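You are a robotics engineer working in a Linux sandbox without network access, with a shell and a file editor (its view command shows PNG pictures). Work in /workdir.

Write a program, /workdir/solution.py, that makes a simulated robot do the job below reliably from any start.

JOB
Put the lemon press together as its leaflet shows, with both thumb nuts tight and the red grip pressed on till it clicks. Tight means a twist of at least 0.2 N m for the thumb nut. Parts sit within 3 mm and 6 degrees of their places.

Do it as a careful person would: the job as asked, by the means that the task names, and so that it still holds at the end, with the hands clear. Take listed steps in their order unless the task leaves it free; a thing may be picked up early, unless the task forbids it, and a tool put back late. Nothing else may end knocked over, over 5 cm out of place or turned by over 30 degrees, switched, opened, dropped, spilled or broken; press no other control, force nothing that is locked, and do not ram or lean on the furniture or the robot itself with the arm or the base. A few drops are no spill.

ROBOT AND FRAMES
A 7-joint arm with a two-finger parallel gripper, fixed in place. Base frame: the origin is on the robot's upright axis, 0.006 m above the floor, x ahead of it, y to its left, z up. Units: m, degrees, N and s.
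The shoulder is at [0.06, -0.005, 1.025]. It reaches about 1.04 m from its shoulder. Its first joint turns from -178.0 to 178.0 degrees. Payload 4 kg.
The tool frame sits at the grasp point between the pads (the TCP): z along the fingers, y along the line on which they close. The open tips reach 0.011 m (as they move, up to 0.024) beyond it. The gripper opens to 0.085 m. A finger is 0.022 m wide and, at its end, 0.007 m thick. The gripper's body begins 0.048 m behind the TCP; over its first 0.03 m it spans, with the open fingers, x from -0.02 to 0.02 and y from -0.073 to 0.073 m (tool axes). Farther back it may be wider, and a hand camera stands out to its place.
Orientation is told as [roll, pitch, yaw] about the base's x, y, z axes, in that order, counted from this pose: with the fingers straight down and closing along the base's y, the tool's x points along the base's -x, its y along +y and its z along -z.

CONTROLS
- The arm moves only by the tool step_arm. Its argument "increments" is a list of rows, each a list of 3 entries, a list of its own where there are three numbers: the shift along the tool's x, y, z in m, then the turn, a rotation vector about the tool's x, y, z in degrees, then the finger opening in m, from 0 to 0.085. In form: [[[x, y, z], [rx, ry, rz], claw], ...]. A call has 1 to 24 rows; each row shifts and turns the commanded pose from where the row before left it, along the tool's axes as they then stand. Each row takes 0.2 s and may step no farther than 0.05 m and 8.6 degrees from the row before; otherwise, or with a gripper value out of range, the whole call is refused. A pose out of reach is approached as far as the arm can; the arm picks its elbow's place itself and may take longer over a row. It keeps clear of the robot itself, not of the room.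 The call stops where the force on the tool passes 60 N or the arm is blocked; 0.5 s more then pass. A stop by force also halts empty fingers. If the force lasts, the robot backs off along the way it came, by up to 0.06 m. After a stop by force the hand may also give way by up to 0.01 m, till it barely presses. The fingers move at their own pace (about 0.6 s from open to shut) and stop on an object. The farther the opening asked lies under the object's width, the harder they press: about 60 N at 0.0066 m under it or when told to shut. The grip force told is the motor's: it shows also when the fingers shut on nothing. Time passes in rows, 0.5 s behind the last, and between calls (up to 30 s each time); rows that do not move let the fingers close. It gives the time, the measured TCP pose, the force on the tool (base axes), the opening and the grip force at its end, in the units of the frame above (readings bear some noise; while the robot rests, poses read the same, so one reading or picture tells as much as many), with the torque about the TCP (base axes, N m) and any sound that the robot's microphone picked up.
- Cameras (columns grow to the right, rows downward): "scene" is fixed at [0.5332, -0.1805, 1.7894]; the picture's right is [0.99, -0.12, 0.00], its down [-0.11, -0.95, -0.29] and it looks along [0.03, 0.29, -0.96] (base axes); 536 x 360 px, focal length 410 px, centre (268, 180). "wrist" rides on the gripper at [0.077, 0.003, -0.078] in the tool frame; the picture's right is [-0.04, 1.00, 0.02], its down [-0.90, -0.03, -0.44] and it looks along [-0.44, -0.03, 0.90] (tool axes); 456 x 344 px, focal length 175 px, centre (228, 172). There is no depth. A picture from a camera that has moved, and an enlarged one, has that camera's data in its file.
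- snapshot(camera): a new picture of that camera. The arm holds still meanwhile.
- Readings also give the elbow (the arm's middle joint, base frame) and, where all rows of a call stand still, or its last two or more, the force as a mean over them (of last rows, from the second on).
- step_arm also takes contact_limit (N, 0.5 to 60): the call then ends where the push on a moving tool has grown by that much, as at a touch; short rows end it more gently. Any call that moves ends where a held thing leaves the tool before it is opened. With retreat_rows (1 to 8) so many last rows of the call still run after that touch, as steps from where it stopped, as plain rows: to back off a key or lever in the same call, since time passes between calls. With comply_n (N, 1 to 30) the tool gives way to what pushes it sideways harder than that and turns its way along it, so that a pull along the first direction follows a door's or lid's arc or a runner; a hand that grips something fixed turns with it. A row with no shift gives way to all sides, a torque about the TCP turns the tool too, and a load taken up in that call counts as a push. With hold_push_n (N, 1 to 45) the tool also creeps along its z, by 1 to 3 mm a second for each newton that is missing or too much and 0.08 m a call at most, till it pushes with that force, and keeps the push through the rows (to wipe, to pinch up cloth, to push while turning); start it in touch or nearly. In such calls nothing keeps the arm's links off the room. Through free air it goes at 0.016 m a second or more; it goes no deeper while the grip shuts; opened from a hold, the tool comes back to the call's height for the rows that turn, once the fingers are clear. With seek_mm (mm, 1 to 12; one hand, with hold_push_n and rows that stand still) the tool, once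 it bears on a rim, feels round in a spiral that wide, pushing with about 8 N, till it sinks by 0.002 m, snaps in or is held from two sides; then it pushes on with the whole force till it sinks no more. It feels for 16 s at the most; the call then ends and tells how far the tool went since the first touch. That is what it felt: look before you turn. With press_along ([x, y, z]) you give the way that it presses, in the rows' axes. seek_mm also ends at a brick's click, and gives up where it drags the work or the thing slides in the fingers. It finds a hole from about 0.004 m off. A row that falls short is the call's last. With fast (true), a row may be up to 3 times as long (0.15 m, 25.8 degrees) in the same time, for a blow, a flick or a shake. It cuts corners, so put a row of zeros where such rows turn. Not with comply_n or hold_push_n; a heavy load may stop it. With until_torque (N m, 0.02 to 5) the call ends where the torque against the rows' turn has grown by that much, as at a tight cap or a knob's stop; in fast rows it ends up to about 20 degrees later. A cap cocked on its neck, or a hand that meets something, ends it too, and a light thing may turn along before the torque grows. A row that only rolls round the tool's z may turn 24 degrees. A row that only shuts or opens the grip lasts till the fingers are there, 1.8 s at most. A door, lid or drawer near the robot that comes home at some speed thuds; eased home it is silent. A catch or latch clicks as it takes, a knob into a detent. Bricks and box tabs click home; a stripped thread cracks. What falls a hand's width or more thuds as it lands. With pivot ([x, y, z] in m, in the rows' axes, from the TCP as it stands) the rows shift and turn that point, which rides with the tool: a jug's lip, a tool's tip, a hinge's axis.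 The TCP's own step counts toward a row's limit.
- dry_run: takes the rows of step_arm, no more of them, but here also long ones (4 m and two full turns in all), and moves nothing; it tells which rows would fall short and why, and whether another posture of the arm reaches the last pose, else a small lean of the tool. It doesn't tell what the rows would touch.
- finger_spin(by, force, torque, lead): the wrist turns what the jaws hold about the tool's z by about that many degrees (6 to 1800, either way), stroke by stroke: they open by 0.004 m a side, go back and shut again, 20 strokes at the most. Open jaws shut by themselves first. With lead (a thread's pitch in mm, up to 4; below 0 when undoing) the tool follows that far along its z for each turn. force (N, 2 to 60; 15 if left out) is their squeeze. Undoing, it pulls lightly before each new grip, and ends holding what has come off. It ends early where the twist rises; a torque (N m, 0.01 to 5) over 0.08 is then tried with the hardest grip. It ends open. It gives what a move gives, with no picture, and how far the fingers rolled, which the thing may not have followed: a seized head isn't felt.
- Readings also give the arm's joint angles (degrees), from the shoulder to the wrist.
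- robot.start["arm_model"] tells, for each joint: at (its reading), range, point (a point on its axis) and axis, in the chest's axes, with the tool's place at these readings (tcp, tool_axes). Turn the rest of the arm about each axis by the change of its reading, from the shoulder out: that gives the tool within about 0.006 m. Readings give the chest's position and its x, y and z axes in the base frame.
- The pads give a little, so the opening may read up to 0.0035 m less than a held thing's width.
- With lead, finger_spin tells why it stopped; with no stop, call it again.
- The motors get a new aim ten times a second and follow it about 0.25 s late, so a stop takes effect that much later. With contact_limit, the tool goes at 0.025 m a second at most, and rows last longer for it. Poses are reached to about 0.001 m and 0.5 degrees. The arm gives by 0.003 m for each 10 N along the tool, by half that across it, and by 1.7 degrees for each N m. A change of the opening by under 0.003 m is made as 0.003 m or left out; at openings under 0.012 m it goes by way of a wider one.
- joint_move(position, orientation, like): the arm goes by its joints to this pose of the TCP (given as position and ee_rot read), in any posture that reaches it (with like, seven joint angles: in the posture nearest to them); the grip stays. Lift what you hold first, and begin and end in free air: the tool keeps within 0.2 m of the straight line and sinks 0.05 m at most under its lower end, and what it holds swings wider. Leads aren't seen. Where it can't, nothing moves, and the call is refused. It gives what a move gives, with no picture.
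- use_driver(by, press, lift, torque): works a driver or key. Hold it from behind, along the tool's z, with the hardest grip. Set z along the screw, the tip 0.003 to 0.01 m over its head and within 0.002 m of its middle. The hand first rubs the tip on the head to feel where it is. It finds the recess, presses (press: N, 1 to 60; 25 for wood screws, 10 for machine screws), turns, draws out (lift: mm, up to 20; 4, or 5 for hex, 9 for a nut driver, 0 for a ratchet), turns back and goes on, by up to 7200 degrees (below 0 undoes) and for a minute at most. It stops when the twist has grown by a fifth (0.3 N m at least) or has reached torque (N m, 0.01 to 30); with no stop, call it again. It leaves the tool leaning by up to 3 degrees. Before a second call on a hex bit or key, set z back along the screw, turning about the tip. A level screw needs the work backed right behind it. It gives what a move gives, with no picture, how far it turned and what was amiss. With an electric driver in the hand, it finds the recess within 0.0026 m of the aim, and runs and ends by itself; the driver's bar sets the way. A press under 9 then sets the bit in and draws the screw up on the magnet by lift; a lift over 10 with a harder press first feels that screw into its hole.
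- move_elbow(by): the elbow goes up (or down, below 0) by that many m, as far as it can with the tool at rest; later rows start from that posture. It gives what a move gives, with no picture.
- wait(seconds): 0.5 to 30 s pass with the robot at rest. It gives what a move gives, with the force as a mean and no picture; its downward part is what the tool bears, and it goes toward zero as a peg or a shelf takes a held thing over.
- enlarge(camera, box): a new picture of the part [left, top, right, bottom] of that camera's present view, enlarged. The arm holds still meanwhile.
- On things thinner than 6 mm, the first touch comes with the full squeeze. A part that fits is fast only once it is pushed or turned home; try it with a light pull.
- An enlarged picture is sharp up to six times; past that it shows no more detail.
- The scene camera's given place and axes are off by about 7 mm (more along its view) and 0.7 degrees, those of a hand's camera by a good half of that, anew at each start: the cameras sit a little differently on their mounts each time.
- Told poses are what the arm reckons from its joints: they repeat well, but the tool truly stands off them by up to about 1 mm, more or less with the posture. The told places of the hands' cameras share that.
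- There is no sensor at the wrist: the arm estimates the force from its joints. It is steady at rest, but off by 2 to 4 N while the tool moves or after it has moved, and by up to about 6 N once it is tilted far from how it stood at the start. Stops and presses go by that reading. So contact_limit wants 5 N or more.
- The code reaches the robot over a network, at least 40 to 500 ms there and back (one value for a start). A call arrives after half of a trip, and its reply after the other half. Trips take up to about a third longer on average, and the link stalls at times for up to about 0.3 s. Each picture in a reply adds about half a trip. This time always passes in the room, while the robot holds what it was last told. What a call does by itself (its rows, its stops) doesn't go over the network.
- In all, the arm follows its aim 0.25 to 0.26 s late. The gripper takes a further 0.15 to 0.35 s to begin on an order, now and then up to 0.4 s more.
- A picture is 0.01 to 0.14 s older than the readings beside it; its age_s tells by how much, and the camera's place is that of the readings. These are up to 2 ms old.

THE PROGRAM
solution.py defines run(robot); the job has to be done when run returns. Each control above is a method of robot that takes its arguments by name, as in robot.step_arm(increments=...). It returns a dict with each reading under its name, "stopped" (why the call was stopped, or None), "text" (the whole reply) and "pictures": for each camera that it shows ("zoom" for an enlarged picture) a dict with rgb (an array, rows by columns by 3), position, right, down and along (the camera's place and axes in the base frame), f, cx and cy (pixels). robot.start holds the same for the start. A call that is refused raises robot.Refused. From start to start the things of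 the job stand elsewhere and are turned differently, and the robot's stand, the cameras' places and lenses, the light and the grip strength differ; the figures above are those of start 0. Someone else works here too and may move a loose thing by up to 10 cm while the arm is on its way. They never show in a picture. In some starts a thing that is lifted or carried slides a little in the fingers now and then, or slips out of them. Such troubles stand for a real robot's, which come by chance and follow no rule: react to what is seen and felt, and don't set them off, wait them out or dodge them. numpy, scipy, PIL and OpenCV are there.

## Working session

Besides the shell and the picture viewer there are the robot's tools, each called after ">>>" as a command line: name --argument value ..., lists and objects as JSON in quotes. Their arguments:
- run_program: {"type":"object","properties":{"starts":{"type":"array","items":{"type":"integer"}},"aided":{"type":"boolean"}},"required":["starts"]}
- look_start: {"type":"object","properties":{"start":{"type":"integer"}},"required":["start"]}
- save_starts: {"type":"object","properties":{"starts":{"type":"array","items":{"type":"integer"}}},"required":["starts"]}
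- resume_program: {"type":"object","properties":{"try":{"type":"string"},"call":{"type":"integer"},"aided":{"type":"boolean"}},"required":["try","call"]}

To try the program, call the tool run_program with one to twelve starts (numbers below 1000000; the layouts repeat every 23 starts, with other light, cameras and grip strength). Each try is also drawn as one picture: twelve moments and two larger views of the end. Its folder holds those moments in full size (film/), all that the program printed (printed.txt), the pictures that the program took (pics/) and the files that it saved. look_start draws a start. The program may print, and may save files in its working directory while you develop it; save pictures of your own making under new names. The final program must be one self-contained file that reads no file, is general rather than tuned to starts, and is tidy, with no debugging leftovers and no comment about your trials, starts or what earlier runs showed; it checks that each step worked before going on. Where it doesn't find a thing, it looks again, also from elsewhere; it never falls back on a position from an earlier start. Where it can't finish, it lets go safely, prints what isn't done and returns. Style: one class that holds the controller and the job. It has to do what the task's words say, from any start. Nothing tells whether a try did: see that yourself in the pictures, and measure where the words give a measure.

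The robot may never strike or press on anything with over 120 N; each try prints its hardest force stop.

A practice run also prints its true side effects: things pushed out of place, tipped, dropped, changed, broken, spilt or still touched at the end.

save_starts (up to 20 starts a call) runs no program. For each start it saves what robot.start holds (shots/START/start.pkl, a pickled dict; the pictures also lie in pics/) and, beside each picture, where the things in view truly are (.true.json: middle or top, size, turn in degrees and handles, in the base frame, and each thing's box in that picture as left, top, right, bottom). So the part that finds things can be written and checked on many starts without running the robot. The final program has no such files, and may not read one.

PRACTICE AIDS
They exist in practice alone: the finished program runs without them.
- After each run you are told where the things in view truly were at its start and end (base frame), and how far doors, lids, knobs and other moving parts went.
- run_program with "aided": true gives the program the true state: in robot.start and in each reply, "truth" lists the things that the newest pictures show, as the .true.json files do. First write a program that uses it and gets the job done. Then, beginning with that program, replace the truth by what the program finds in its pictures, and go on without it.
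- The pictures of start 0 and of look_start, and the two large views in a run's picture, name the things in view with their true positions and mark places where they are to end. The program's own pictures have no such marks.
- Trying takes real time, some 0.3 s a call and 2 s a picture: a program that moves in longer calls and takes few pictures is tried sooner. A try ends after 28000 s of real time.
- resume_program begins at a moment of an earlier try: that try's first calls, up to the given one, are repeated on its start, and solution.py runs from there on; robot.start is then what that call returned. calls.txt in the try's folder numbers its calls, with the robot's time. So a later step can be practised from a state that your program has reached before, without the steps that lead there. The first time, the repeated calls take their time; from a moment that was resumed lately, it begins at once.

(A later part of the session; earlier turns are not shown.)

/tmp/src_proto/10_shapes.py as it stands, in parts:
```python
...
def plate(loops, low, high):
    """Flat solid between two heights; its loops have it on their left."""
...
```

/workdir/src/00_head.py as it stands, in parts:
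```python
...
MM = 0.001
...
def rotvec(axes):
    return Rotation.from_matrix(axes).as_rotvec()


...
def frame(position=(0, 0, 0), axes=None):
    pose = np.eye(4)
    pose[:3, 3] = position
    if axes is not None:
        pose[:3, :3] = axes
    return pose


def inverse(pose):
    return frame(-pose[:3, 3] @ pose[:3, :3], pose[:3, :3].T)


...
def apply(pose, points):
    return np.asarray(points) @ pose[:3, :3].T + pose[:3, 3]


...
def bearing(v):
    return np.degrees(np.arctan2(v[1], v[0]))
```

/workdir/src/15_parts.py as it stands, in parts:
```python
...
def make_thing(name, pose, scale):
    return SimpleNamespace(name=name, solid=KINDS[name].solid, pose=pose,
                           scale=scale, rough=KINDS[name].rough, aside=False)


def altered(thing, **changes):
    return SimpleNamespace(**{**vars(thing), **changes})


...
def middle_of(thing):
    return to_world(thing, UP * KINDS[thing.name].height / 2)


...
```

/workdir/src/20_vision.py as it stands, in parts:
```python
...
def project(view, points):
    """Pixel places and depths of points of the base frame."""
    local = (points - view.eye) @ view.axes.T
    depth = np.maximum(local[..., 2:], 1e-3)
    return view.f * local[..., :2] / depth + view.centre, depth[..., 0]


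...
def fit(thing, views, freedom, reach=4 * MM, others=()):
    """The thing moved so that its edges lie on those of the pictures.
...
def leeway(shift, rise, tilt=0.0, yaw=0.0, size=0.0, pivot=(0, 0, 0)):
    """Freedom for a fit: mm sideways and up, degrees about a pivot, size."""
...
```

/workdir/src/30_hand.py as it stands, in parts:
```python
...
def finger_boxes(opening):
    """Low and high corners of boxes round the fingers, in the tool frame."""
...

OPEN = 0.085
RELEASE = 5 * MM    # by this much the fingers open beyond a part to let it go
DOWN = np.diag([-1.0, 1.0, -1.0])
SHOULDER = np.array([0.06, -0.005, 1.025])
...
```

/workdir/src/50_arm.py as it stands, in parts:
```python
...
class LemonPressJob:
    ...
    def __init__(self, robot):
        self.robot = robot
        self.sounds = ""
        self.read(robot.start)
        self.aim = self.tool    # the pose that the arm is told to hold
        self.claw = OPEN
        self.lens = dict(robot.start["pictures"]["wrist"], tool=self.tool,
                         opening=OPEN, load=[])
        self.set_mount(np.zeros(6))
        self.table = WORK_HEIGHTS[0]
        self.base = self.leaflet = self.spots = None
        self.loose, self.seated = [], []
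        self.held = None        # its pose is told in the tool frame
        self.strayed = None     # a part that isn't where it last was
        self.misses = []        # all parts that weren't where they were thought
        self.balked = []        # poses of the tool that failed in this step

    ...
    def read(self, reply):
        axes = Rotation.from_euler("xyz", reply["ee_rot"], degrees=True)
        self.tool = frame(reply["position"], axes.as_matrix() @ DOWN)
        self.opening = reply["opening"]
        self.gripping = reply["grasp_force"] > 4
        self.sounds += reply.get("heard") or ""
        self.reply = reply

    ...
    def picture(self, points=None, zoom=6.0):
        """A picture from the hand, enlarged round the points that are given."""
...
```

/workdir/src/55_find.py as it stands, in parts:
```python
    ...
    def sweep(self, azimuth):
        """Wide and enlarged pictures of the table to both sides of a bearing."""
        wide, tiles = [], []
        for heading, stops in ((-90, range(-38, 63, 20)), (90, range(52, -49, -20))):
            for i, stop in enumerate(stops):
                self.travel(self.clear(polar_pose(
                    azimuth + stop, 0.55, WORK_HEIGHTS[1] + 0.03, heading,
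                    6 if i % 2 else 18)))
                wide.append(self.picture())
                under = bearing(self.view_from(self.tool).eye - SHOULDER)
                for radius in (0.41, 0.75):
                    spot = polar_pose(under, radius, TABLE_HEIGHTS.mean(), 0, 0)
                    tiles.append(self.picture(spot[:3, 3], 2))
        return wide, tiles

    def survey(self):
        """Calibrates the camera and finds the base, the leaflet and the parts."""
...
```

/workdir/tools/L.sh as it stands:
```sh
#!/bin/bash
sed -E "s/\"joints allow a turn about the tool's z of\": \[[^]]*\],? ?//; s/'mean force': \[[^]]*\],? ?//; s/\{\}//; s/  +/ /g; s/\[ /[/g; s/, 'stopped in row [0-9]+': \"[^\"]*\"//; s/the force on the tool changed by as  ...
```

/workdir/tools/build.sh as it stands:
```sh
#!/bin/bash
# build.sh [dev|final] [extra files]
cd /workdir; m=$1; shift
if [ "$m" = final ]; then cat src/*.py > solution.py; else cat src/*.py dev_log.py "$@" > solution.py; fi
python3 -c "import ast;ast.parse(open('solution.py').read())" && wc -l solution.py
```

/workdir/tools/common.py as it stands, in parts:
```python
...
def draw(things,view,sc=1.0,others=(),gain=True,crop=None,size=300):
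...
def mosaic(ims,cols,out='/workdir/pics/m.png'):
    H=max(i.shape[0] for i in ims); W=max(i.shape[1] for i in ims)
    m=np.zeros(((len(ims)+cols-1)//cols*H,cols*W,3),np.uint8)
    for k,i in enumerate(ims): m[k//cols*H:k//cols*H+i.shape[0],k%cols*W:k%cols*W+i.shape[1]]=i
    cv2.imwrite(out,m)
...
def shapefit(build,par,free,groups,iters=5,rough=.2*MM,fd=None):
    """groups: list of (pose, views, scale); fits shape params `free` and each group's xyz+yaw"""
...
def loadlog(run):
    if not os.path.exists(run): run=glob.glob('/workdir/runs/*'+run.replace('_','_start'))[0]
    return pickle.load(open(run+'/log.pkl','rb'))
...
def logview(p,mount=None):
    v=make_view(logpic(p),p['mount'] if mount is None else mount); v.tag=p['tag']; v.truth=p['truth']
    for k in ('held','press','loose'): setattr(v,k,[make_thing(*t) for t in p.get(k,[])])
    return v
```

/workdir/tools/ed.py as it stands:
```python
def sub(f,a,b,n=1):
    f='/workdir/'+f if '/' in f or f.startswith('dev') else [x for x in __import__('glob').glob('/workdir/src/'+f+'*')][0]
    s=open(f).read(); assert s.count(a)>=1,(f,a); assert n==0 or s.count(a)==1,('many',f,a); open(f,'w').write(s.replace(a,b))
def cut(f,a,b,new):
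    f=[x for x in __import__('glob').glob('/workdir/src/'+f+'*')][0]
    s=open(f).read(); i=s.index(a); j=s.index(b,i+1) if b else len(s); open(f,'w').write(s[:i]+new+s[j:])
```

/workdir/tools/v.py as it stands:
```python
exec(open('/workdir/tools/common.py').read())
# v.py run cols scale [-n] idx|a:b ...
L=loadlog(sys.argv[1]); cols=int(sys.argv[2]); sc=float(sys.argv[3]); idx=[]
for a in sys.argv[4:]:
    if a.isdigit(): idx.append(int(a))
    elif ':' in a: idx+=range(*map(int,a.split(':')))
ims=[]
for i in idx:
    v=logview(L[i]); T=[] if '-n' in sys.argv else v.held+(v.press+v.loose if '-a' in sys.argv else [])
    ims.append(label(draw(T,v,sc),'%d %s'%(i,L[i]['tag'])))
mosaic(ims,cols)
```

```bash
cd /workdir && cat > tools/t_mount.py <<'E'
exec(open('/workdir/tools/common.py').read())
for run in sys.argv[1:]:
    L=loadlog(run); E=[]
    for i,p in enumerate(L[:-1]):
        q=L[i+1]
        if 'sight_held' in p['tag'] and q['held'] and q['held'][0][0] in q['truth']:
            t=make_thing(*q['held'][0]); c=middle_of(t); tr=min(q['truth'][t.name],key=lambda u:np.linalg.norm(c-u['centre']))
            E.append((c-tr['centre'])@q['tool'][:3,:3]/MM)
    print(run,'mount',(L[-1]['mount']/MM).round(1),'err in tool',np.median(E,0).round(2),'sd',np.std(E,0).round(2),len(E))
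print(tr)
E
timeout 300 python3 tools/t_mount.py 013_0 013_3 013_7 013_8; timeout 100 python3 tools/v.py 013_7 3 1 -n 0 8 212 213 217 219
```

```text
013_0 mount [-3.8  1.3 -8.1  2.7 -1.2 -4.9] err in tool [-1.41 -0.22  1.3 ] sd [0.38 0.73 0.86] 16
013_3 mount [-9.4  3.1 -2.1  2.  -6.7  0.7] err in tool [ 0.31 -0.58 -0.12] sd [1.2  0.8  0.71] 30
013_7 mount [ -3.3 -12.3  -2.6   2.6   4.4   2.3] err in tool [-3.52 -0.6  -0.42] sd [0.53 0.48 0.6 ] 24
013_8 mount [ 3.4  1.7 -3.3  1.3  4.1  9.2] err in tool [-0.09  0.08 -0.37] sd [0.52 0.45 0.67] 29
{'name': 'palm grip', 'centre': [0.545, 0.297, 0.978], 'size': [0.041, 0.041, 0.029], 'yaw': -109.0, 'tilt': 1, 'foot_top_z': [0.963, 0.993]}
```

View /workdir/pics/m.png

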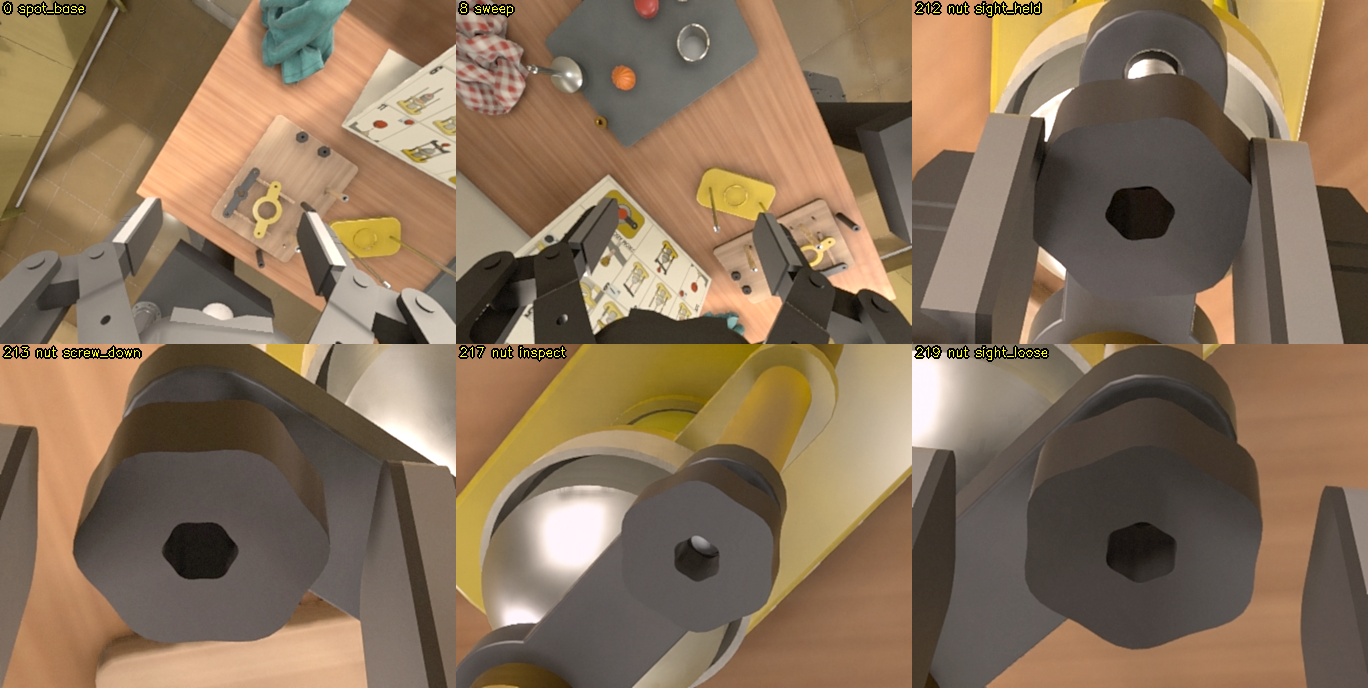

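```bash
cd /workdir; cat src/10_shapes.py | sed -n 1,155p
```

```text
# ------------------------------------------------------------------ shapes

def arc(x, y, radius, start=0.0, end=360.0):
    """Points of an arc in mm; a falling angle makes the rim of a hole."""
    angles = np.radians(np.linspace(start, end, 40))
    return np.c_[x + radius * np.cos(angles), y + radius * np.sin(angles)]


def turned(profile, x=0.0, outline=1.0):
    """Solid of revolution about an upright axis at x.

    The profile lists (radius, height, mark) in mm, outward along the foot and
    then up. The mark tells how clearly that rim shows as a line, and outline
    the same for the solid's silhouette.
    """
    profile = np.array(profile, float)
    corners, centre = profile[:, :2] * MM, np.array([x * MM, 0, 0])
    sides = np.roll(corners, -1, 0) - corners
    normals = unit(sides[:, ::-1] * [1, -1])

    def round_axis(radius, spacing, least):
        count = max(least, int(2 * np.pi * radius / spacing))
        angles = np.arange(count) * 2 * np.pi / count
        return np.c_[np.cos(angles), np.sin(angles), np.zeros(count)]

    rims, flanks, skin = [], [], []
    for i, (radius, height) in enumerate(corners):
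        if radius > 0:
            out = round_axis(radius, 2.5 * MM, 24)
            faces = [out * n[0] + UP * n[1] for n in normals[[i - 1, i]]]
            rims.append(np.c_[
                centre + out * radius + UP * height, np.cross(UP, out),
                faces[0], faces[1],
                np.tile([profile[i, 2], outline], (len(out), 1))])
        length = np.linalg.norm(sides[i])
        if radius + abs(sides[i, 0]) == 0:
            continue
        count = int(np.ceil(length / (3 * MM)))
        for share in (np.arange(count) + 0.5) / count:
            r, z = corners[i] + share * sides[i]
            flanks.append([centre[0], 0, z, r, *normals[i], outline])
            out = round_axis(r, 5 * MM, 6)
            skin.append(np.c_[centre + out * r + UP * z,
                              out * normals[i, 0] + UP * normals[i, 1]])

    def hides(points, eye):
        """Which points have a face of the solid between them and the eye."""
        start = (points - centre)[:, None]
        ray = (eye - points)[:, None]
        nr, nz = normals.T
        level = (corners * normals).sum(1) - nz * start[..., 2]
        slope = -nz * ray[..., 2]
        a = nr ** 2 * (ray[..., :2] ** 2).sum(-1) - slope ** 2 + 1e-18
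        b = nr ** 2 * (start * ray)[..., :2].sum(-1) - level * slope
        c = nr ** 2 * (start[..., :2] ** 2).sum(-1) - level ** 2
        square = b * b - a * c
        root = np.sqrt(np.maximum(square, 0))
        hidden = np.zeros(len(points), bool)
        for t in ((root - b) / a, (-root - b) / a):
            hit = start + t[..., None] * ray
            dr = np.hypot(hit[..., 0], hit[..., 1]) - corners[:, 0]
            dz = hit[..., 2] - corners[:, 1]
            along = (dr * sides[:, 0] + dz * sides[:, 1]) / (sides ** 2).sum(1)
            hidden |= ((t > 0) & (t < 1) & (along >= 0) & (along <= 1)
                       & (abs(dr * nr + dz * nz) < 1e-6)).any(1)
        return hidden

    return SimpleNamespace(rims=np.vstack(rims), flanks=np.array(flanks),
                           skin=np.vstack(skin), hides=hides)


def plate(loops, low, high):
    """Flat solid between two heights; its loops have it on their left."""
    rims, skin = [], []
    for loop in loops:
        loop = np.vstack([loop, loop[:1]])
        run = np.r_[0, np.cumsum(np.linalg.norm(np.diff(loop, axis=0), axis=1))]
        marks = np.linspace(0, run[-1], max(20, int(run[-1] / 3)), False)
        before, at, after = (
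            np.c_[np.interp((marks + d) % run[-1], run, loop[:, 0]),
                  np.interp((marks + d) % run[-1], run, loop[:, 1]),
                  0 * marks] * MM for d in (-0.5, 0, 0.5))
        along = unit(after - before)
        out = np.cross(along, UP)
        for height, side, mark in ((low, -1, 0.0), (high, 1, 1.0)):
            rims.append(np.c_[
                at + UP * height * MM, along, out,
                np.tile([0, 0, side, mark, 0.6 + 0.4 * mark], (len(at), 1))])
            skin.append(np.c_[at + UP * (height - side) * MM, out][::2])
    reach, fine = np.abs(np.vstack(loops)).max() + 1, 5
    size = int(2 * reach * fine)
    face = cv2.fillPoly(
        np.zeros((size, size), np.uint8),
        [np.round((loop + reach) * fine).astype(np.int32) for loop in loops], 1)
    rows, columns = np.nonzero(face[::4 * fine, ::4 * fine])
    skin.append(np.c_[(np.c_[columns, rows] * 4 - reach) * MM,
                      np.tile([high * MM, 0, 0, 1], (len(rows), 1))])

    def hides(points, eye):
        ray = eye - points
        levels = np.linspace(low + 1, high, 4)[:, None] * MM
        t = (levels - points[:, 2]) / (ray[:, 2] + 1e-12)
        hit = (points + t[..., None] * ray)[..., :2] / MM
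        cell = np.clip(np.round((hit + reach) * fine), 0, size - 1).astype(int)
        inside = face[cell[..., 1], cell[..., 0]] > 0
        return (inside & (t > 0) & (t < 1)).any(0)

    return SimpleNamespace(rims=np.vstack(rims), flanks=np.zeros((0, 7)),
                           skin=np.vstack(skin), hides=hides)


def joined(*solids):
    return SimpleNamespace(
        rims=np.vstack([s.rims for s in solids]),
        flanks=np.vstack([s.flanks for s in solids]),
        skin=np.vstack([s.skin for s in solids]),
        hides=lambda points, eye: np.any(
            [s.hides(points, eye) for s in solids], axis=0))


def bar(span, width, boss, bore, hole, height):
    """Bar with a round boss in the middle and a hole for each rod."""
    neck = np.degrees(np.arcsin(width / boss))
    half = np.vstack([arc(span, 0, width, -90, 90),
                      arc(0, 0, boss, neck, 180 - neck)])
    holes = [arc(x, 0, radius, 360, 0)
             for x, radius in ((0, bore), (span, hole), (-span, hole))]
    return plate([np.vstack([half, -half])] + holes, 0, height)


def edges_seen(solid, eye):
    """Points, directions and weights of the lines that an eye sees."""
    rims = solid.rims
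    sight = eye - rims[:, :3]
    first = (sight * rims[:, 6:9]).sum(1) > 0
    second = (sight * rims[:, 9:12]).sum(1) > 0
    weight = np.where(first != second, rims[:, 12:].max(1), rims[:, 12] * first)
    lines = [np.c_[rims[:, :6], unit(rims[:, 6:9] + rims[:, 9:12]), weight]]
    centre = solid.flanks[:, :3]
    radius, nr, nz, mark = solid.flanks[:, 3:].T[:, :, None]
    sight = eye - centre
    cos = (nr * radius - nz * sight[:, 2:]) / (
        nr * np.linalg.norm(sight[:, :2], axis=1, keepdims=True) + 1e-12)
    for side in (-1, 1):
        angle = (np.arctan2(sight[:, 1:2], sight[:, :1])
                 + side * np.arccos(np.clip(cos, -1, 1)))
        out = np.c_[np.cos(angle), np.sin(angle), 0 * angle]
        lines.append(np.c_[centre + out * radius, UP * nr - out * nz,
                           out * nr + UP * nz, mark * (abs(cos) < 0.95)])
    lines = np.vstack(lines)
    lines = lines[lines[:, 9] > 0]
    lines = lines[~solid.hides(lines[:, :3] + 0.2 * MM * lines[:, 6:9], eye)]
    return lines[:, :3], lines[:, 3:6], lines[:, 9]
```

```bash
cd /workdir && cat > tools/t_fing.py <<'E'
exec(open('/workdir/tools/common.py').read())
ERR={'013_0':[-1.41,-.22,1.3],'013_3':[.31,-.58,-.12],'013_7':[-3.52,-.6,-.42],'013_8':[-.09,.08,-.37]}
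def toolview(v,e=(0,0,0)):
    T=inverse(v.tool); return altered(v,eye=apply(T,v.eye)-np.array(e)*MM,axes=v.axes@T[:3,:3].T,tool=frame((0,0,-9)))
if __name__=='__main__':
  ims=[]
  for run in ['013_7','013_8']:
    L=loadlog(run); V=[toolview(logview(p,L[-1]['mount']),ERR[run]) for p in L[:41] if p['f']<230]
    g=np.mean([np.minimum(np.sqrt(v.contrast[...,0]+v.contrast[...,2]),12) for v in V],0)/12*255
    v=V[0]
    for s in (-1,1):
      for src in (np.dstack([g]*3),np.mean([u.rgb for u in V],0)[...,::-1]*1.5):
        c=project(v,np.array([0,s*46,-8])*MM)[0]; sc=3.4; o=c-50
        im=cv2.warpAffine(src.clip(0,255).astype(np.uint8),np.array([[sc,0,(.5-o[0])*sc-.5],[0,sc,(.5-o[1])*sc-.5]]),(340,340),flags=cv2.INTER_CUBIC)
        b=finger_boxes(OPEN)[0]*[1,s,1]; C=np.array(list(itertools.product(*b.T))); u=((project(v,C)[0]+.5-o)*sc-.5)
        for p in u: cv2.circle(im,tuple(np.round(p).astype(int).tolist()),2,(0,255,0),-1)
        ims.append(im)
  mosaic(ims,4)
E
timeout 200 python3 tools/t_fing.py && echo ok
```

```text
ok
```

View /workdir/pics/m.png

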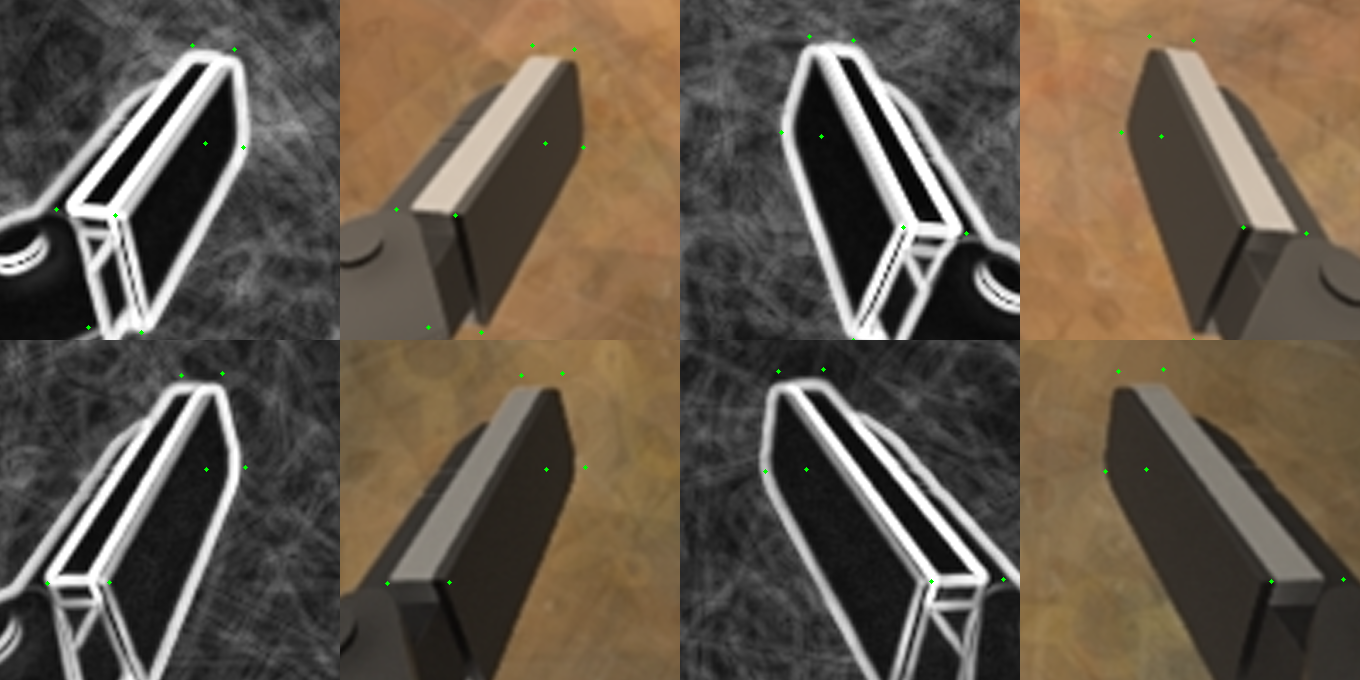

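```bash
cd /workdir && cat > tools/t_fing2.py <<'E'
__name__='x'
exec(open('/workdir/tools/t_fing.py').read())
def pads(p):
    box=np.array([[p.a,p.c],[p.b,p.c],[p.b,p.d],[p.a,p.d]])
    return plate([box,box[::-1]*[-1,1]],p.lo,11)
P0=frame(axes=np.array([[0,0,1.],[1,0,0],[0,1,0]]))
G=[];names=[]
for run in list(ERR)+SURVEYS[:8]:
    L=loadlog(run); m=L[-1]['mount'] if run in ERR else pickle.load(open(run+'/cal.pkl','rb'))[0]
    V=[toolview(logview(p,m)) for p in L[:41] if p['f']<230 and 'wrist' in p.get('cam','wrist')][:17]
    G.append((P0,V,1.0)); names.append(run[-11:])
par,T=shapefit(pads,dict(a=43.5,b=49,c=-26.5,d=10,lo=-11),['a','b','c','lo'],G,4,fd=leeway(4,4))
for n,t,g in zip(names,T,G):
    u=fit(t,g[1],leeway(4,4,1,1),1*MM)
    print(n,'f %.0f'%g[1][0].f,(g[1][0].eye/MM).round(),(t.pose[:3,3]/MM).round(2),'%.2f'%t.support,ERR.get(n,''),'| 6dof',(u.pose[:3,3]/MM).round(2),(rotvec(u.pose[:3,:3]@P0[:3,:3].T)/MM).round(1),'%.2f'%u.support)
mosaic([draw([t],g[1][k],crop=t,size=450) for t,g in list(zip(T,G))[2:4] for k in (1,7,12)],3)
E
timeout 500 python3 tools/t_fing2.py
```

```text
{'a': 50.28, 'b': 56.41, 'c': -29.46, 'lo': -17.03} rms 0.12 [([-0.0109, -0.0011, 0.0132], 0.66), ([-0.0101, 0.0002, 0.0092], 0.63), ([-0.0133, -0.0005, 0.0106], 0.62), ([-0.0093, -0.0001, 0.0096], 0.52), ([-0.0102, -0.0008, 0.0117], 0.6), ([-0.0087, -0.0005, 0.01], 0.66), ([-0.011, -0.0014, 0.0113], 0.61), ([-0.0106, -0.0, 0.0107], 0.62), ([-0.01, 0.0001, 0.0115], 0.61), ([-0.0114, 0.0001, 0.0104], 0.61), ([-0.0097, 0.0003, 0.011], 0.59), ([-0.0096, -0.0, 0.0113], 0.57)]
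013_0 f 175 [ 80.   5. -82.] [-10.92  -1.07  13.18] 0.66 [-1.41, -0.22, 1.3] | 6dof [-11.04  -0.9   13.08] [ 1.6 -6.8  6.7] 0.67
013_3 f 162 [ 82.  -1. -76.] [-10.09   0.25   9.17] 0.63 [0.31, -0.58, -0.12] | 6dof [-10.16   0.21   9.08] [ 2.3 -5.8 -0.4] 0.63
013_7 f 190 [ 72.  -1. -84.] [-13.35  -0.5   10.61] 0.62 [-3.52, -0.6, -0.42] | 6dof [-13.27  -0.43  10.71] [0.  6.1 1.9] 0.63
013_8 f 169 [ 74.  -0. -73.] [-9.27 -0.1   9.63] 0.52 [-0.09, 0.08, -0.37] | 6dof [-9.32 -0.06  9.54] [ 1.6 -6.   1.6] 0.52
/007_start0 f 175 [ 80.   6. -84.] [-10.19  -0.85  11.67] 0.60  | 6dof [-10.31  -0.67  11.59] [ 2.2 -6.2  7.1] 0.61
006_start24 f 179 [ 75.   3. -77.] [-8.67 -0.54 10.02] 0.66  | 6dof [-8.77 -0.47  9.93] [ 1.4 -7.7  2.8] 0.66
/007_start2 f 176 [ 84.   7. -80.] [-10.98  -1.36  11.26] 0.61  | 6dof [-11.08  -1.26  11.19] [ 3.1 -5.7  5. ] 0.61
/007_start3 f 162 [ 83.  -2. -74.] [-10.65  -0.05  10.68] 0.62  | 6dof [-10.73  -0.05  10.54] [ 0.3 -7.6 -0. ] 0.62
/007_start4 f 156 [ 78.  -1. -84.] [-10.04   0.08  11.48] 0.61  | 6dof [-10.13   0.07  11.31] [ 0.  -7.4 -0.1] 0.62
/007_start5 f 178 [ 88.  -1. -76.] [-11.44   0.11  10.36] 0.61  | 6dof [-11.51   0.11  10.24] [ 0.  -6.3  0.3] 0.61
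/007_start6 f 174 [ 77.  -0. -76.] [-9.67  0.28 11.02] 0.59  | 6dof [-9.75  0.3  10.89] [ 2.  -6.7  1.7] 0.60
/007_start7 f 190 [ 76.  -1. -82.] [-9.55 -0.01 11.32] 0.57  | 6dof [-9.61 -0.03 11.24] [-0.3 -4.9 -0.7] 0.57
```

```bash
cd /workdir && cat > /tmp/z.py <<'E'
exec(open('/workdir/tools/common.py').read())
ims=[]
for run in ['013_7','013_8']:
    L=loadlog(run)
    I=[i for i,p in enumerate(L) if p['tag']=='sleeve sight_loose']
    for i in I[4:6]: ims.append(draw([],logview(L[i]),1.4))
mosaic(ims,2)
E
timeout 100 python3 /tmp/z.py
```

```text
(no output)
```

View /workdir/pics/m.png

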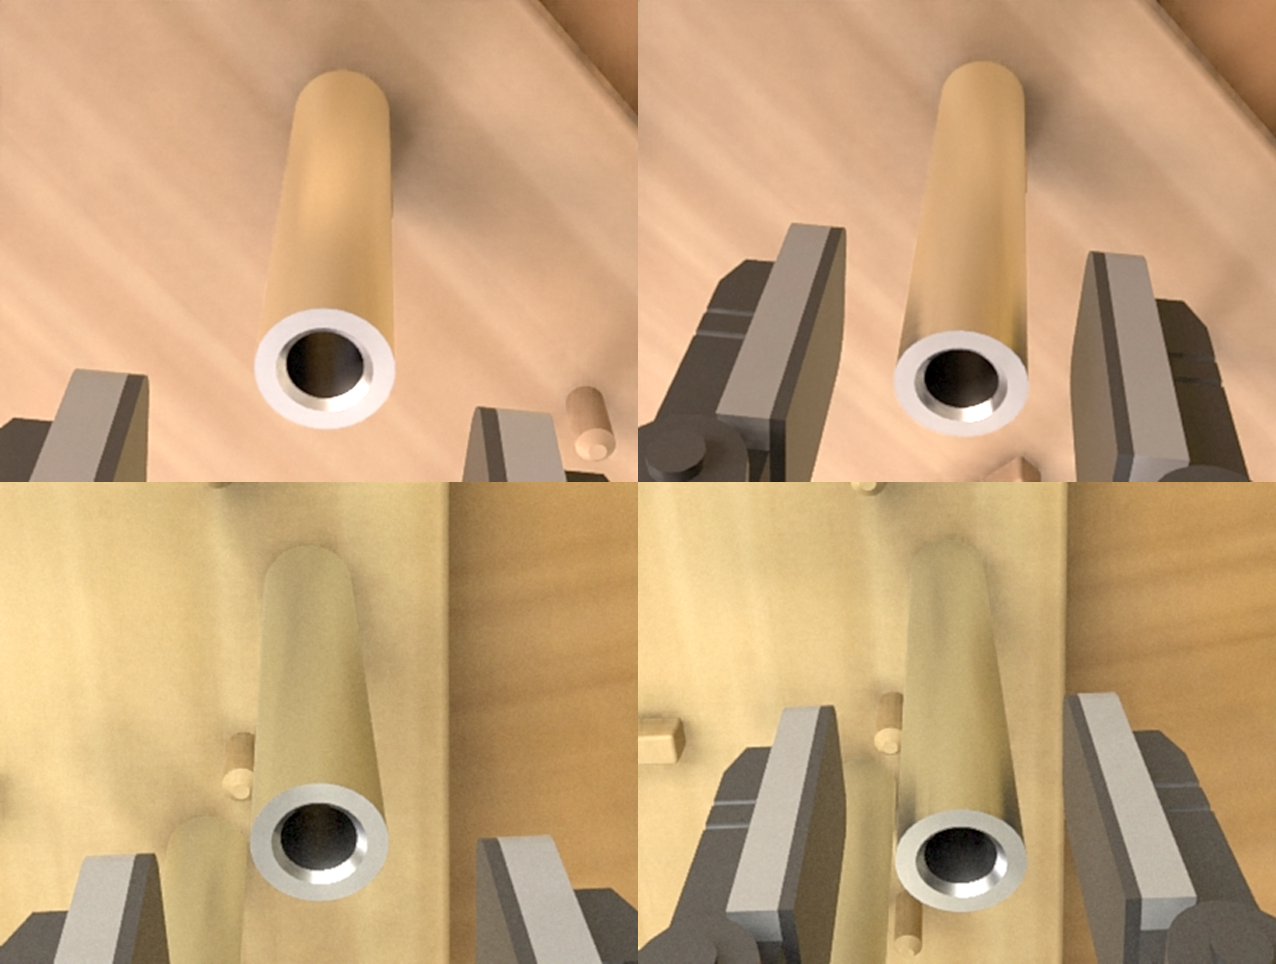

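```bash
cd /workdir && tools/L.sh runs/013_start0 > /tmp/l0; n=$(grep -n '===== reamer' /tmp/l0 | head -1 | cut -d: -f1); sed -n "$n,\$p" /tmp/l0 | grep -v 'stock\|best_fit\|look_round\|sweep' | head -150 | cut -c1-175 | grep -v 'travel<inspect\|travel<sight\|travel<check\|settle<take'
```

```text
===== reamer cone cpu 39
 plan reamer cone cost 8.438 pitch 0 open 0.059 aside False lean 0.0 r 0.703
 inspect.measure reamer cone p114 d=[-0.2 1.3 -2.5] r=[-0. 0. 0.1] lean 0 sup 0.62 weak 0.50 ev 70 vs truth [-1.2 1. -0.7] tilt 0
 plan reamer cone cost 8.243 pitch 0 open 0.059 aside False lean 0.0 r 0.703
#250 t310 travel<take n3 [762.5 -29.1 811. ] e[-0.3 -0.1 -0.6] 0.4 F[0 -1 0] o59.3 g0 
 sight_loose.fit reamer cone p115 d=[-0.2 0.1 0. ] r=[0. 0. 0.] lean 0 sup 0.58 weak 0.45 ev 33 vs truth [-1.4 1.1 -0.7] tilt 0
#253 t313 descend<take n11 [762.3 -29.2 772.2] e[-0.3 -0.3 0.7] 0.4 F[1 -2 -1] o59.3 g0 
 sight_loose.fit reamer cone p116 d=[0.3 -0.1 -0.1] r=[0. 0. 0.] lean 0 sup 0.60 weak 0.43 ev 34 vs truth [-1.1 1. -0.8] tilt 0
#255 t315 set_claw<take n1 [762.3 -28.9 772.3] e[-0.3 0. 0.8] 0.0 F[1 -2 -1] o41.7 g34 
#256 t316 take<fetch n5 [761.9 -28.7 811.8] e[-0.7 0.2 0.3] 0.0 F[0 -1 -1] o41.7 g34 
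 sight_held.fit reamer cone p117 d=[-0.3 -0.1 -0.1] r=[-0. 0. 0.] lean 0 sup 0.66 weak 0.45 ev 30 vs truth [-1.8 0.3 -1.2] tilt 0
!!!!! reamer cone RuntimeError('it slipped out of the fingers')
#259 t321 rise<carry_out n6 [710.6 47.6 1012.7] e[0.6 0.2 0.2] 0.1 F[-1 -2 0] o36.3 g0 
 plan reamer cone cost 6.75 pitch 0 open 0.059 aside False lean 0.0 r 0.671
 inspect.measure reamer cone p125 d=[0.1 -0.8 -0.1] r=[-0. 0. -0.] lean 0 sup 0.63 weak 0.49 ev 71 vs truth [-0.1 -0.9 -1. ] tilt 0
 plan reamer cone cost 6.672 pitch 0 open 0.059 aside False lean 0.0 r 0.672
#276 t340 travel<take n3 [730.6 26.4 811.6] e[-0.3 0.3 0.3] 0.2 F[0 -2 0] o59.7 g0 
 sight_loose.fit reamer cone p126 d=[-0.1 -0.2 0.1] r=[0. 0. 0.] lean 0 sup 0.62 weak 0.44 ev 36 vs truth [-0.3 -1.2 -1. ] tilt 0
#279 t344 descend<take n11 [730.6 26.2 770.8] e[-0.1 0.4 0.5] 0.5 F[0 -2 0] o59.7 g0 
 sight_loose.fit reamer cone p127 d=[0.3 0.4 0. ] r=[0. 0. 0.] lean 0 sup 0.65 weak 0.51 ev 37 vs truth [0. -0.7 -1. ] tilt 0
#281 t345 set_claw<take n1 [730.5 26.1 770.6] e[-0.2 0.3 0.3] 0.5 F[0 -2 0] o41.3 g35 
#282 t347 take<fetch n5 [730.4 25.7 810. ] e[-0.3 -0.1 -0.3] 0.5 F[1 -2 0] o41.3 g35 
 sight_held.fit reamer cone p128 d=[0.1 -0. 0.1] r=[-0. -0. -0.] lean 0 sup 0.65 weak 0.47 ev 29 vs truth [-0.5 -1. -0.6] tilt 0
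 sight_seat.fit base p132 d=[0.3 -1. 0.7] r=[0. 0. 0.1] lean 0 sup 0.49 weak 0.47 ev 408 vs truth [-1.4 -1. -1.1] tilt 0
 sight_seat.fit pip strainer p132 d=[-0.4 -0.3 -0.3] r=[0. 0. 0.] lean 0 sup 0.68 weak 0.62 ev 315 vs truth [-0.8 -1.2 -1.8] tilt 0
 sight_held.fit reamer cone p133 d=[0.1 0.2 0.1] r=[0. -0. -0.] lean 0 sup 0.66 weak 0.52 ev 30 vs truth [-1.2 -1.1 -1. ] tilt 0
#291 t354 travel<put n2 [609.5 173.9 956.6] e[-0.2 0.2 0.3] 0.2 F[1 -1 -1] o41.3 g34 
 put.fit base p134 d=[0.3 0.2 0.2] r=[0. 0. -0.] lean 0 sup 0.59 weak 0.52 ev 161 vs truth [-1. -0.8 -0.9] tilt 0
 insert drop 0.0
#293 t358 descend<insert n19 [609.1 173.5 863. ] e[-0.5 -0.3 -1.2] 0.2 F[1 -1 0] o41.3 g35 
 sight_held.fit reamer cone p135 d=[-0.3 -0.1 -0. ] r=[0. -0. -0.] lean 0 sup 0.60 weak 0.45 ev 27 vs truth [-0.6 -0.5 -1.6] tilt 0
#295 t359 settle<insert n1 [609.2 173.4 862.5] e[-0.8 -0.4 -0.5] 0.2 F[1 -2 0] o41.3 g35 
#296 t360 settle<insert n1 [609.3 173.4 862.4] e[-0.7 -0.4 -0.6] 0.3 F[1 -2 0] o41.3 g35 
#297 t361 settle<insert n1 [610.3 174. 862.3] e[0.3 0.2 -0.7] 0.3 F[0 -1 -1] o41.3 g34 
#298 t364 descend<insert n11 [610.5 173.9 847.2] e[0.5 0.1 0.2] 0.3 F[0 -2 3] o41.3 g34 
#299 t364 descend<insert n1 [610.5 173.9 847.2] e[0.5 0.1 1.3] 0.3 F[0 -2 4] o41.3 g35 
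 foot 89.622 of 90.0
#300 t366 set_claw<release n1 [610.2 173.9 847.3] e[0.2 0.1 1.4] 0.3 F[1 -2 0] o46.8 g0 
#301 t368 release<put n4 [610.2 173.6 875.3] e[0.2 -0.2 -0.6] 0.3 F[0 -2 0] o47.2 g0 
 check_seat.measure reamer cone p137 d=[-0.8 -0.3 0.3] r=[-0. 0. 0.] lean 0 sup 0.50 weak 0.42 ev 58 vs truth [-1.2 -0.3 -0.8] tilt 0
 check_seat.measure reamer cone p137 d=[-1. -0.2 0.6] r=[0. -0. 0.] lean 0 sup 0.50 weak 0.42 ev 58 vs truth [-1.2 -0.3 -0.8] tilt 0
===== domed plunger cpu 44
 plan domed plunger cost 2.374 pitch 20 open 0.028 aside False lean 0.0 r 0.796
 inspect.measure domed plunger p139 d=[0.7 1.6 -1.6] r=[0. -0. -0.] lean 0 sup 0.67 weak 0.60 ev 252 vs truth [-0.6 0.2 -0.9] tilt 0
 plan domed plunger cost 2.148 pitch 20 open 0.028 aside False lean 0.0 r 0.797
#310 t378 travel<take n3 [852.8 8.5 898.6] e[0.1 -0.7 -0.6] 0.1 F[1 -2 0] o27.3 g0 
 sight_loose.fit domed plunger p140 d=[-0. -0.1 -0. ] r=[0. 0. 0.] lean 0 sup 0.71 weak 0.65 ev 135 vs truth [-0.6 0.1 -1. ] tilt 0
#313 t383 descend<take n15 [854. 8.6 840.1] e[1.3 -0.5 0.1] 0.1 F[1 -2 1] o27.3 g0 
 sight_loose.fit domed plunger p141 d=[-0.3 0.2 0.1] r=[0. 0. 0.] lean 0 sup 0.60 weak 0.53 ev 98 vs truth [-0.9 0.2 -0.8] tilt 0
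#315 t384 set_claw<take n1 [853.9 8.6 839.8] e[1.2 -0.5 -0.2] 0.1 F[1 -2 0] o11.7 g37 
#316 t386 take<fetch n5 [853.9 8.1 880. ] e[1.2 -1. -0. ] 0.1 F[0 -2 -2] o11.7 g38 
 sight_held.fit domed plunger p142 d=[0. -0.2 0.1] r=[-0. -0. -0.] lean 0 sup 0.64 weak 0.60 ev 96 vs truth [-0.7 0.3 -0.7] tilt 0
 sight_seat.fit base p146 d=[0.2 0.3 0.1] r=[0. 0. 0.] lean 0 sup 0.53 weak 0.35 ev 323 vs truth [-1.2 -0.7 -0.9] tilt 0
 sight_seat.fit pip strainer p146 d=[-0.9 -0.4 -0.8] r=[0. 0. 0.] lean 0 sup 0.87 weak 0.86 ev 281 vs truth [-1.1 -0. -2.2] tilt 0
 sight_held.fit domed plunger p147 d=[0.2 0.4 0. ] r=[-0.1 0.1 -0. ] lean 0 sup 0.57 weak 0.51 ev 85 vs truth [-1.3 0.2 -1.5] tilt 0
#325 t394 travel<put n4 [609.7 172.6 1026.4] e[0.3 1. 0.7] 0.3 F[1 -2 -2] o11.7 g38 
 put.fit base p148 d=[-0.1 0.3 0. ] r=[0. 0. 0.] lean 0 sup 0.61 weak 0.48 ev 109 vs truth [-1.3 -0.5 -0.9] tilt 0
 insert drop 0.0
#327 t398 descend<insert n18 [609.6 171.8 935.4] e[0.1 -0.3 -0.9] 0.1 F[0 -2 -3] o11.7 g38 
 sight_held.fit domed plunger p149 d=[0.1 -0.4 0. ] r=[0. 0. 0.] lean 0 sup 0.54 weak 0.50 ev 79 vs truth [-1.2 0.4 -1.2] tilt 0
#329 t399 settle<insert n1 [609.6 171.8 935. ] e[-0.1 0.3 -0.4] 0.3 F[0 -2 -3] o11.7 g37 
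#330 t400 settle<insert n1 [609.6 171.8 934.9] e[-0.1 0.3 -0.5] 0.3 F[0 -2 -3] o11.7 g38 
#331 t401 settle<insert n1 [609.4 171.2 935.6] e[-0.3 -0.3 0.2] 0.5 F[0 -2 -3] o11.7 g38 
#332 t402 settle<insert n1 [609.9 171.4 935.4] e[0.2 -0.1 -0. ] 0.3 F[0 -2 -3] o11.7 g38 
#333 t405 descend<insert n12 [609.9 171.5 918.9] e[0.2 0. 0.2] 0.3 F[-1 -3 -2] o11.7 g38 
#334 t406 descend<insert n3 [610.5 171.4 916.4] e[0.8 -0.1 1.2] 0.3 F[0 -3 1] o11.7 g38 
 foot 89.428 of 90.0
#335 t407 set_claw<release n1 [610.3 171.2 915.1] e[0.6 -0.3 -0.1] 0.2 F[0 -2 0] o16.8 g0 
#336 t408 release<put n4 [610.2 171.2 945.7] e[0.5 -0.3 0.5] 0.3 F[0 -2 -1] o16.8 g0 
 check_seat.measure domed plunger p151 d=[-2.9 -0.9 -0.3] r=[-0. -0. -0.] lean 0 sup 0.61 weak 0.53 ev 232 vs truth [-1. 0.3 -1. ] tilt 0
 check_seat.measure domed plunger p151 d=[-2.7 -0.4 0.3] r=[0.1 -0. -0. ] lean 0 sup 0.61 weak 0.53 ev 232 vs truth [-1. 0.3 -1. ] tilt 0
!!!!! domed plunger RuntimeError('it does not sit right')
#341 t413 rise<carry_out n4 [559.3 151.1 1012.5] e[0.1 -0.5 0. ] 0.2 F[2 -3 0] o16.8 g0 
 plan domed plunger cost 0.369 pitch 0 open 0.028 aside False lean 0.0 r 0.576
 inspect.measure domed plunger p153 d=[0.3 -0.8 0.2] r=[-0. 0. -0.] lean 0 sup 0.52 weak 0.42 ev 201 vs truth [-0.8 -0.5 -0.7] tilt 0
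 plan domed plunger cost 0.27 pitch 0 open 0.028 aside False lean 0.0 r 0.576
#346 t417 travel<take n3 [608.2 172.9 974.5] e[-0. 0.4 0.4] 0.1 F[1 -2 0] o27.7 g0 
 sight_loose.fit domed plunger p154 d=[-0.2 -0.3 -0.2] r=[0. 0. 0.] lean 0 sup 0.56 weak 0.42 ev 108 vs truth [-1. -0.7 -0.9] tilt 0
#349 t422 descend<take n15 [608.9 172. 918.2] e[0.9 -0.3 0.5] 0.1 F[1 -2 1] o27.7 g0 
 sight_loose.fit domed plunger p155 d=[-0. -0.1 0. ] r=[0. 0. 0.] lean 0 sup 0.48 weak 0.25 ev 84 vs truth [-1. -0.8 -0.9] tilt 0
#351 t423 set_claw<take n1 [608.8 172. 918. ] e[0.8 -0.3 0.3] 0.1 F[1 -2 1] o11.7 g42 
#352 t425 take<fetch n5 [608.5 172. 958.2] e[0.5 -0.3 0.5] 0.1 F[1 -1 -2] o11.7 g42 
 sight_held.fit domed plunger p156 d=[-0.1 -0.3 0.1] r=[0.1 -0.1 0. ] lean 0 sup 0.52 weak 0.23 ev 81 vs truth [-0.8 -1. -0.9] tilt 0
 sight_seat.fit base p160 d=[0.3 -0.4 -0. ] r=[0. 0. -0.1] lean 0 sup 0.49 weak 0.45 ev 294 vs truth [-0.9 -1.2 -1. ] tilt 0
 sight_seat.fit pip strainer p160 d=[-1.1 -1.3 -0.6] r=[0. 0. 0.] lean 0 sup 0.80 weak 0.78 ev 281 vs truth [-0. -1.3 -2.1] tilt 0
 sight_held.fit domed plunger p161 d=[0.2 -0.5 0.3] r=[0. -0.1 -0. ] lean 0 sup 0.46 weak 0.20 ev 75 vs truth [-0.6 -0.7 -0.8] tilt 0
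#361 t430 travel<put n3 [610.5 173. 1027.8] e[-0.2 0.6 0.5] 0.1 F[0 -1 -2] o11.7 g43 
 put.fit base p162 d=[0.3 0.2 -0. ] r=[0. 0. 0.2] lean 0 sup 0.57 weak 0.49 ev 101 vs truth [-0.7 -0.9 -1. ] tilt 0
 insert drop 0.0
#363 t434 descend<insert n18 [610. 172.4 937.1] e[-0.6 -0.3 -0.9] 0.1 F[1 -2 -1] o11.7 g43 
 sight_held.fit domed plunger p163 d=[-0.1 0.8 -0.2] r=[-0. 0.3 -0. ] lean 0 sup 0.50 weak 0.21 ev 78 vs truth [0. -1.6 -1. ] tilt 0
#365 t435 settle<insert n1 [610.1 172.9 936.7] e[0.2 -0. -0.4] 0.4 F[1 -2 -1] o11.7 g42 
#366 t436 settle<insert n1 [610.4 172.7 935.9] e[0.5 -0.2 -1.2] 0.3 F[1 -2 -1] o11.7 g42 
#367 t437 settle<insert n1 [609.5 173.2 937.8] e[-0.4 0.3 0.7] 0.4 F[0 -2 -2] o11.7 g42 
#368 t440 descend<insert n12 [609.4 173.1 919.4] e[-0.5 0.2 0. ] 0.3 F[2 -1 -2] o11.7 g42 
#369 t441 descend<insert n2 [609.5 172.9 918.1] e[-0.4 -0. 1.3] 0.2 F[1 -2 1] o11.7 g42 
 foot 89.712 of 90.0
#370 t442 set_claw<release n1 [609.6 173.1 917.1] e[-0.3 0.2 0.3] 0.2 F[1 -2 0] o16.8 g0 
#371 t444 release<put n4 [609.5 173.7 947. ] e[-0.4 0.8 0.2] 0.2 F[2 -2 -1] o16.8 g0 
 check_seat.measure domed plunger p165 d=[-1.3 -2.5 -8. ] r=[-0. -0. 0.7] lean 0 sup 0.10 weak 0.08 ev 36 vs truth [25.7 -1.7 -10.7] tilt 22
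 check_seat.measure domed plunger p165 d=[-0.3 -1.5 -7.9] r=[0.1 0.2 0.3] lean 0 sup 0.11 weak 0.08 ev 38 vs truth [25.7 -2. -10.9] tilt 22
 MISSING domed plunger
 MISSING domed plunger
!!!!! domed plunger RuntimeError('it is nowhere to be seen')
#437 t497 rise<carry_out n1 [546.5 -262.6 1081.6] e[0.2 0.6 -0. ] 0.1 F[0 -2 -2] o16.8 g0 
 MISSING domed plunger
!!!!! domed plunger RuntimeError('it is nowhere to be seen')
#486 t537 rise<carry_out n1 [529.3 -292.7 1080.5] e[-0.2 -1.2 -0.1] 0.1 F[0 -2 -1] o16.8 g0 
 MISSING domed plunger
!!!!! domed plunger RuntimeError('it is nowhere to be seen')
#535 t576 rise<carry_out n1 [572.1 -206.2 1080.8] e[0.1 -0.6 0.4] 0.1 F[1 -2 -1] o16.8 g0 
 MISSING domed plunger
!!!!! domed plunger RuntimeError('it is nowhere to be seen')
#584 t616 rise<carry_out n1 [554.1 -247.4 1080.1] e[-0.1 -1.1 0. ] 0.2 F[0 -2 -2] o16.8 g0 
 MISSING domed plunger
!!!!! domed plunger RuntimeError('it is nowhere to be seen')
#633 t655 rise<carry_out n1 [525.3 -297.3 1080.7] e[-0.3 -0.4 0.5] 0.2 F[2 -2 -1] o16.8 g0 
 MISSING domed plunger
!!!!! domed plunger RuntimeError('it is nowhere to be seen')
#682 t693 rise<carry_out n1 [555.7 -244.1 1080. ] e[1. 0.9 0. ] 0.3 F[1 -4 -1] o16.8 g0 
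 MISSING domed plunger
!!!!! domed plunger RuntimeError('it is nowhere to be seen')
#731 t732 rise<carry_out n1 [522.7 -301.8 1080.4] e[0.1 0.5 0.1] 0.1 F[1 -2 0] o16.8 g0 
 MISSING domed plunger
!!!!! domed plunger RuntimeError('it is nowhere to be seen')
```

```bash
cd /workdir && cp -r src /tmp/src_013 && python3 - <<'E'
exec(open('tools/ed.py').read())
sub('55','''                under = bearing(''','''                if i % 2:
                    self.pads += [self.picture(apply(self.tool, PAD * [1, side, 1]), 2.6)
                                  for side in (-1, 1)]
                under = bearing(''')
sub('50','''        self.loose, self.seated = [], []
''','''        self.loose, self.seated = [], []
        self.pads = []
''')
sub('30','OPEN = 0.085\n','OPEN = 0.085\nPAD = MM * np.array([0, 46, -10])\n')
E
cat > /tmp/main_survey.py <<'E'

def main(j): j.survey()
E
tools/build.sh dev /tmp/main_survey.py
```

```text
1982 solution.py
```

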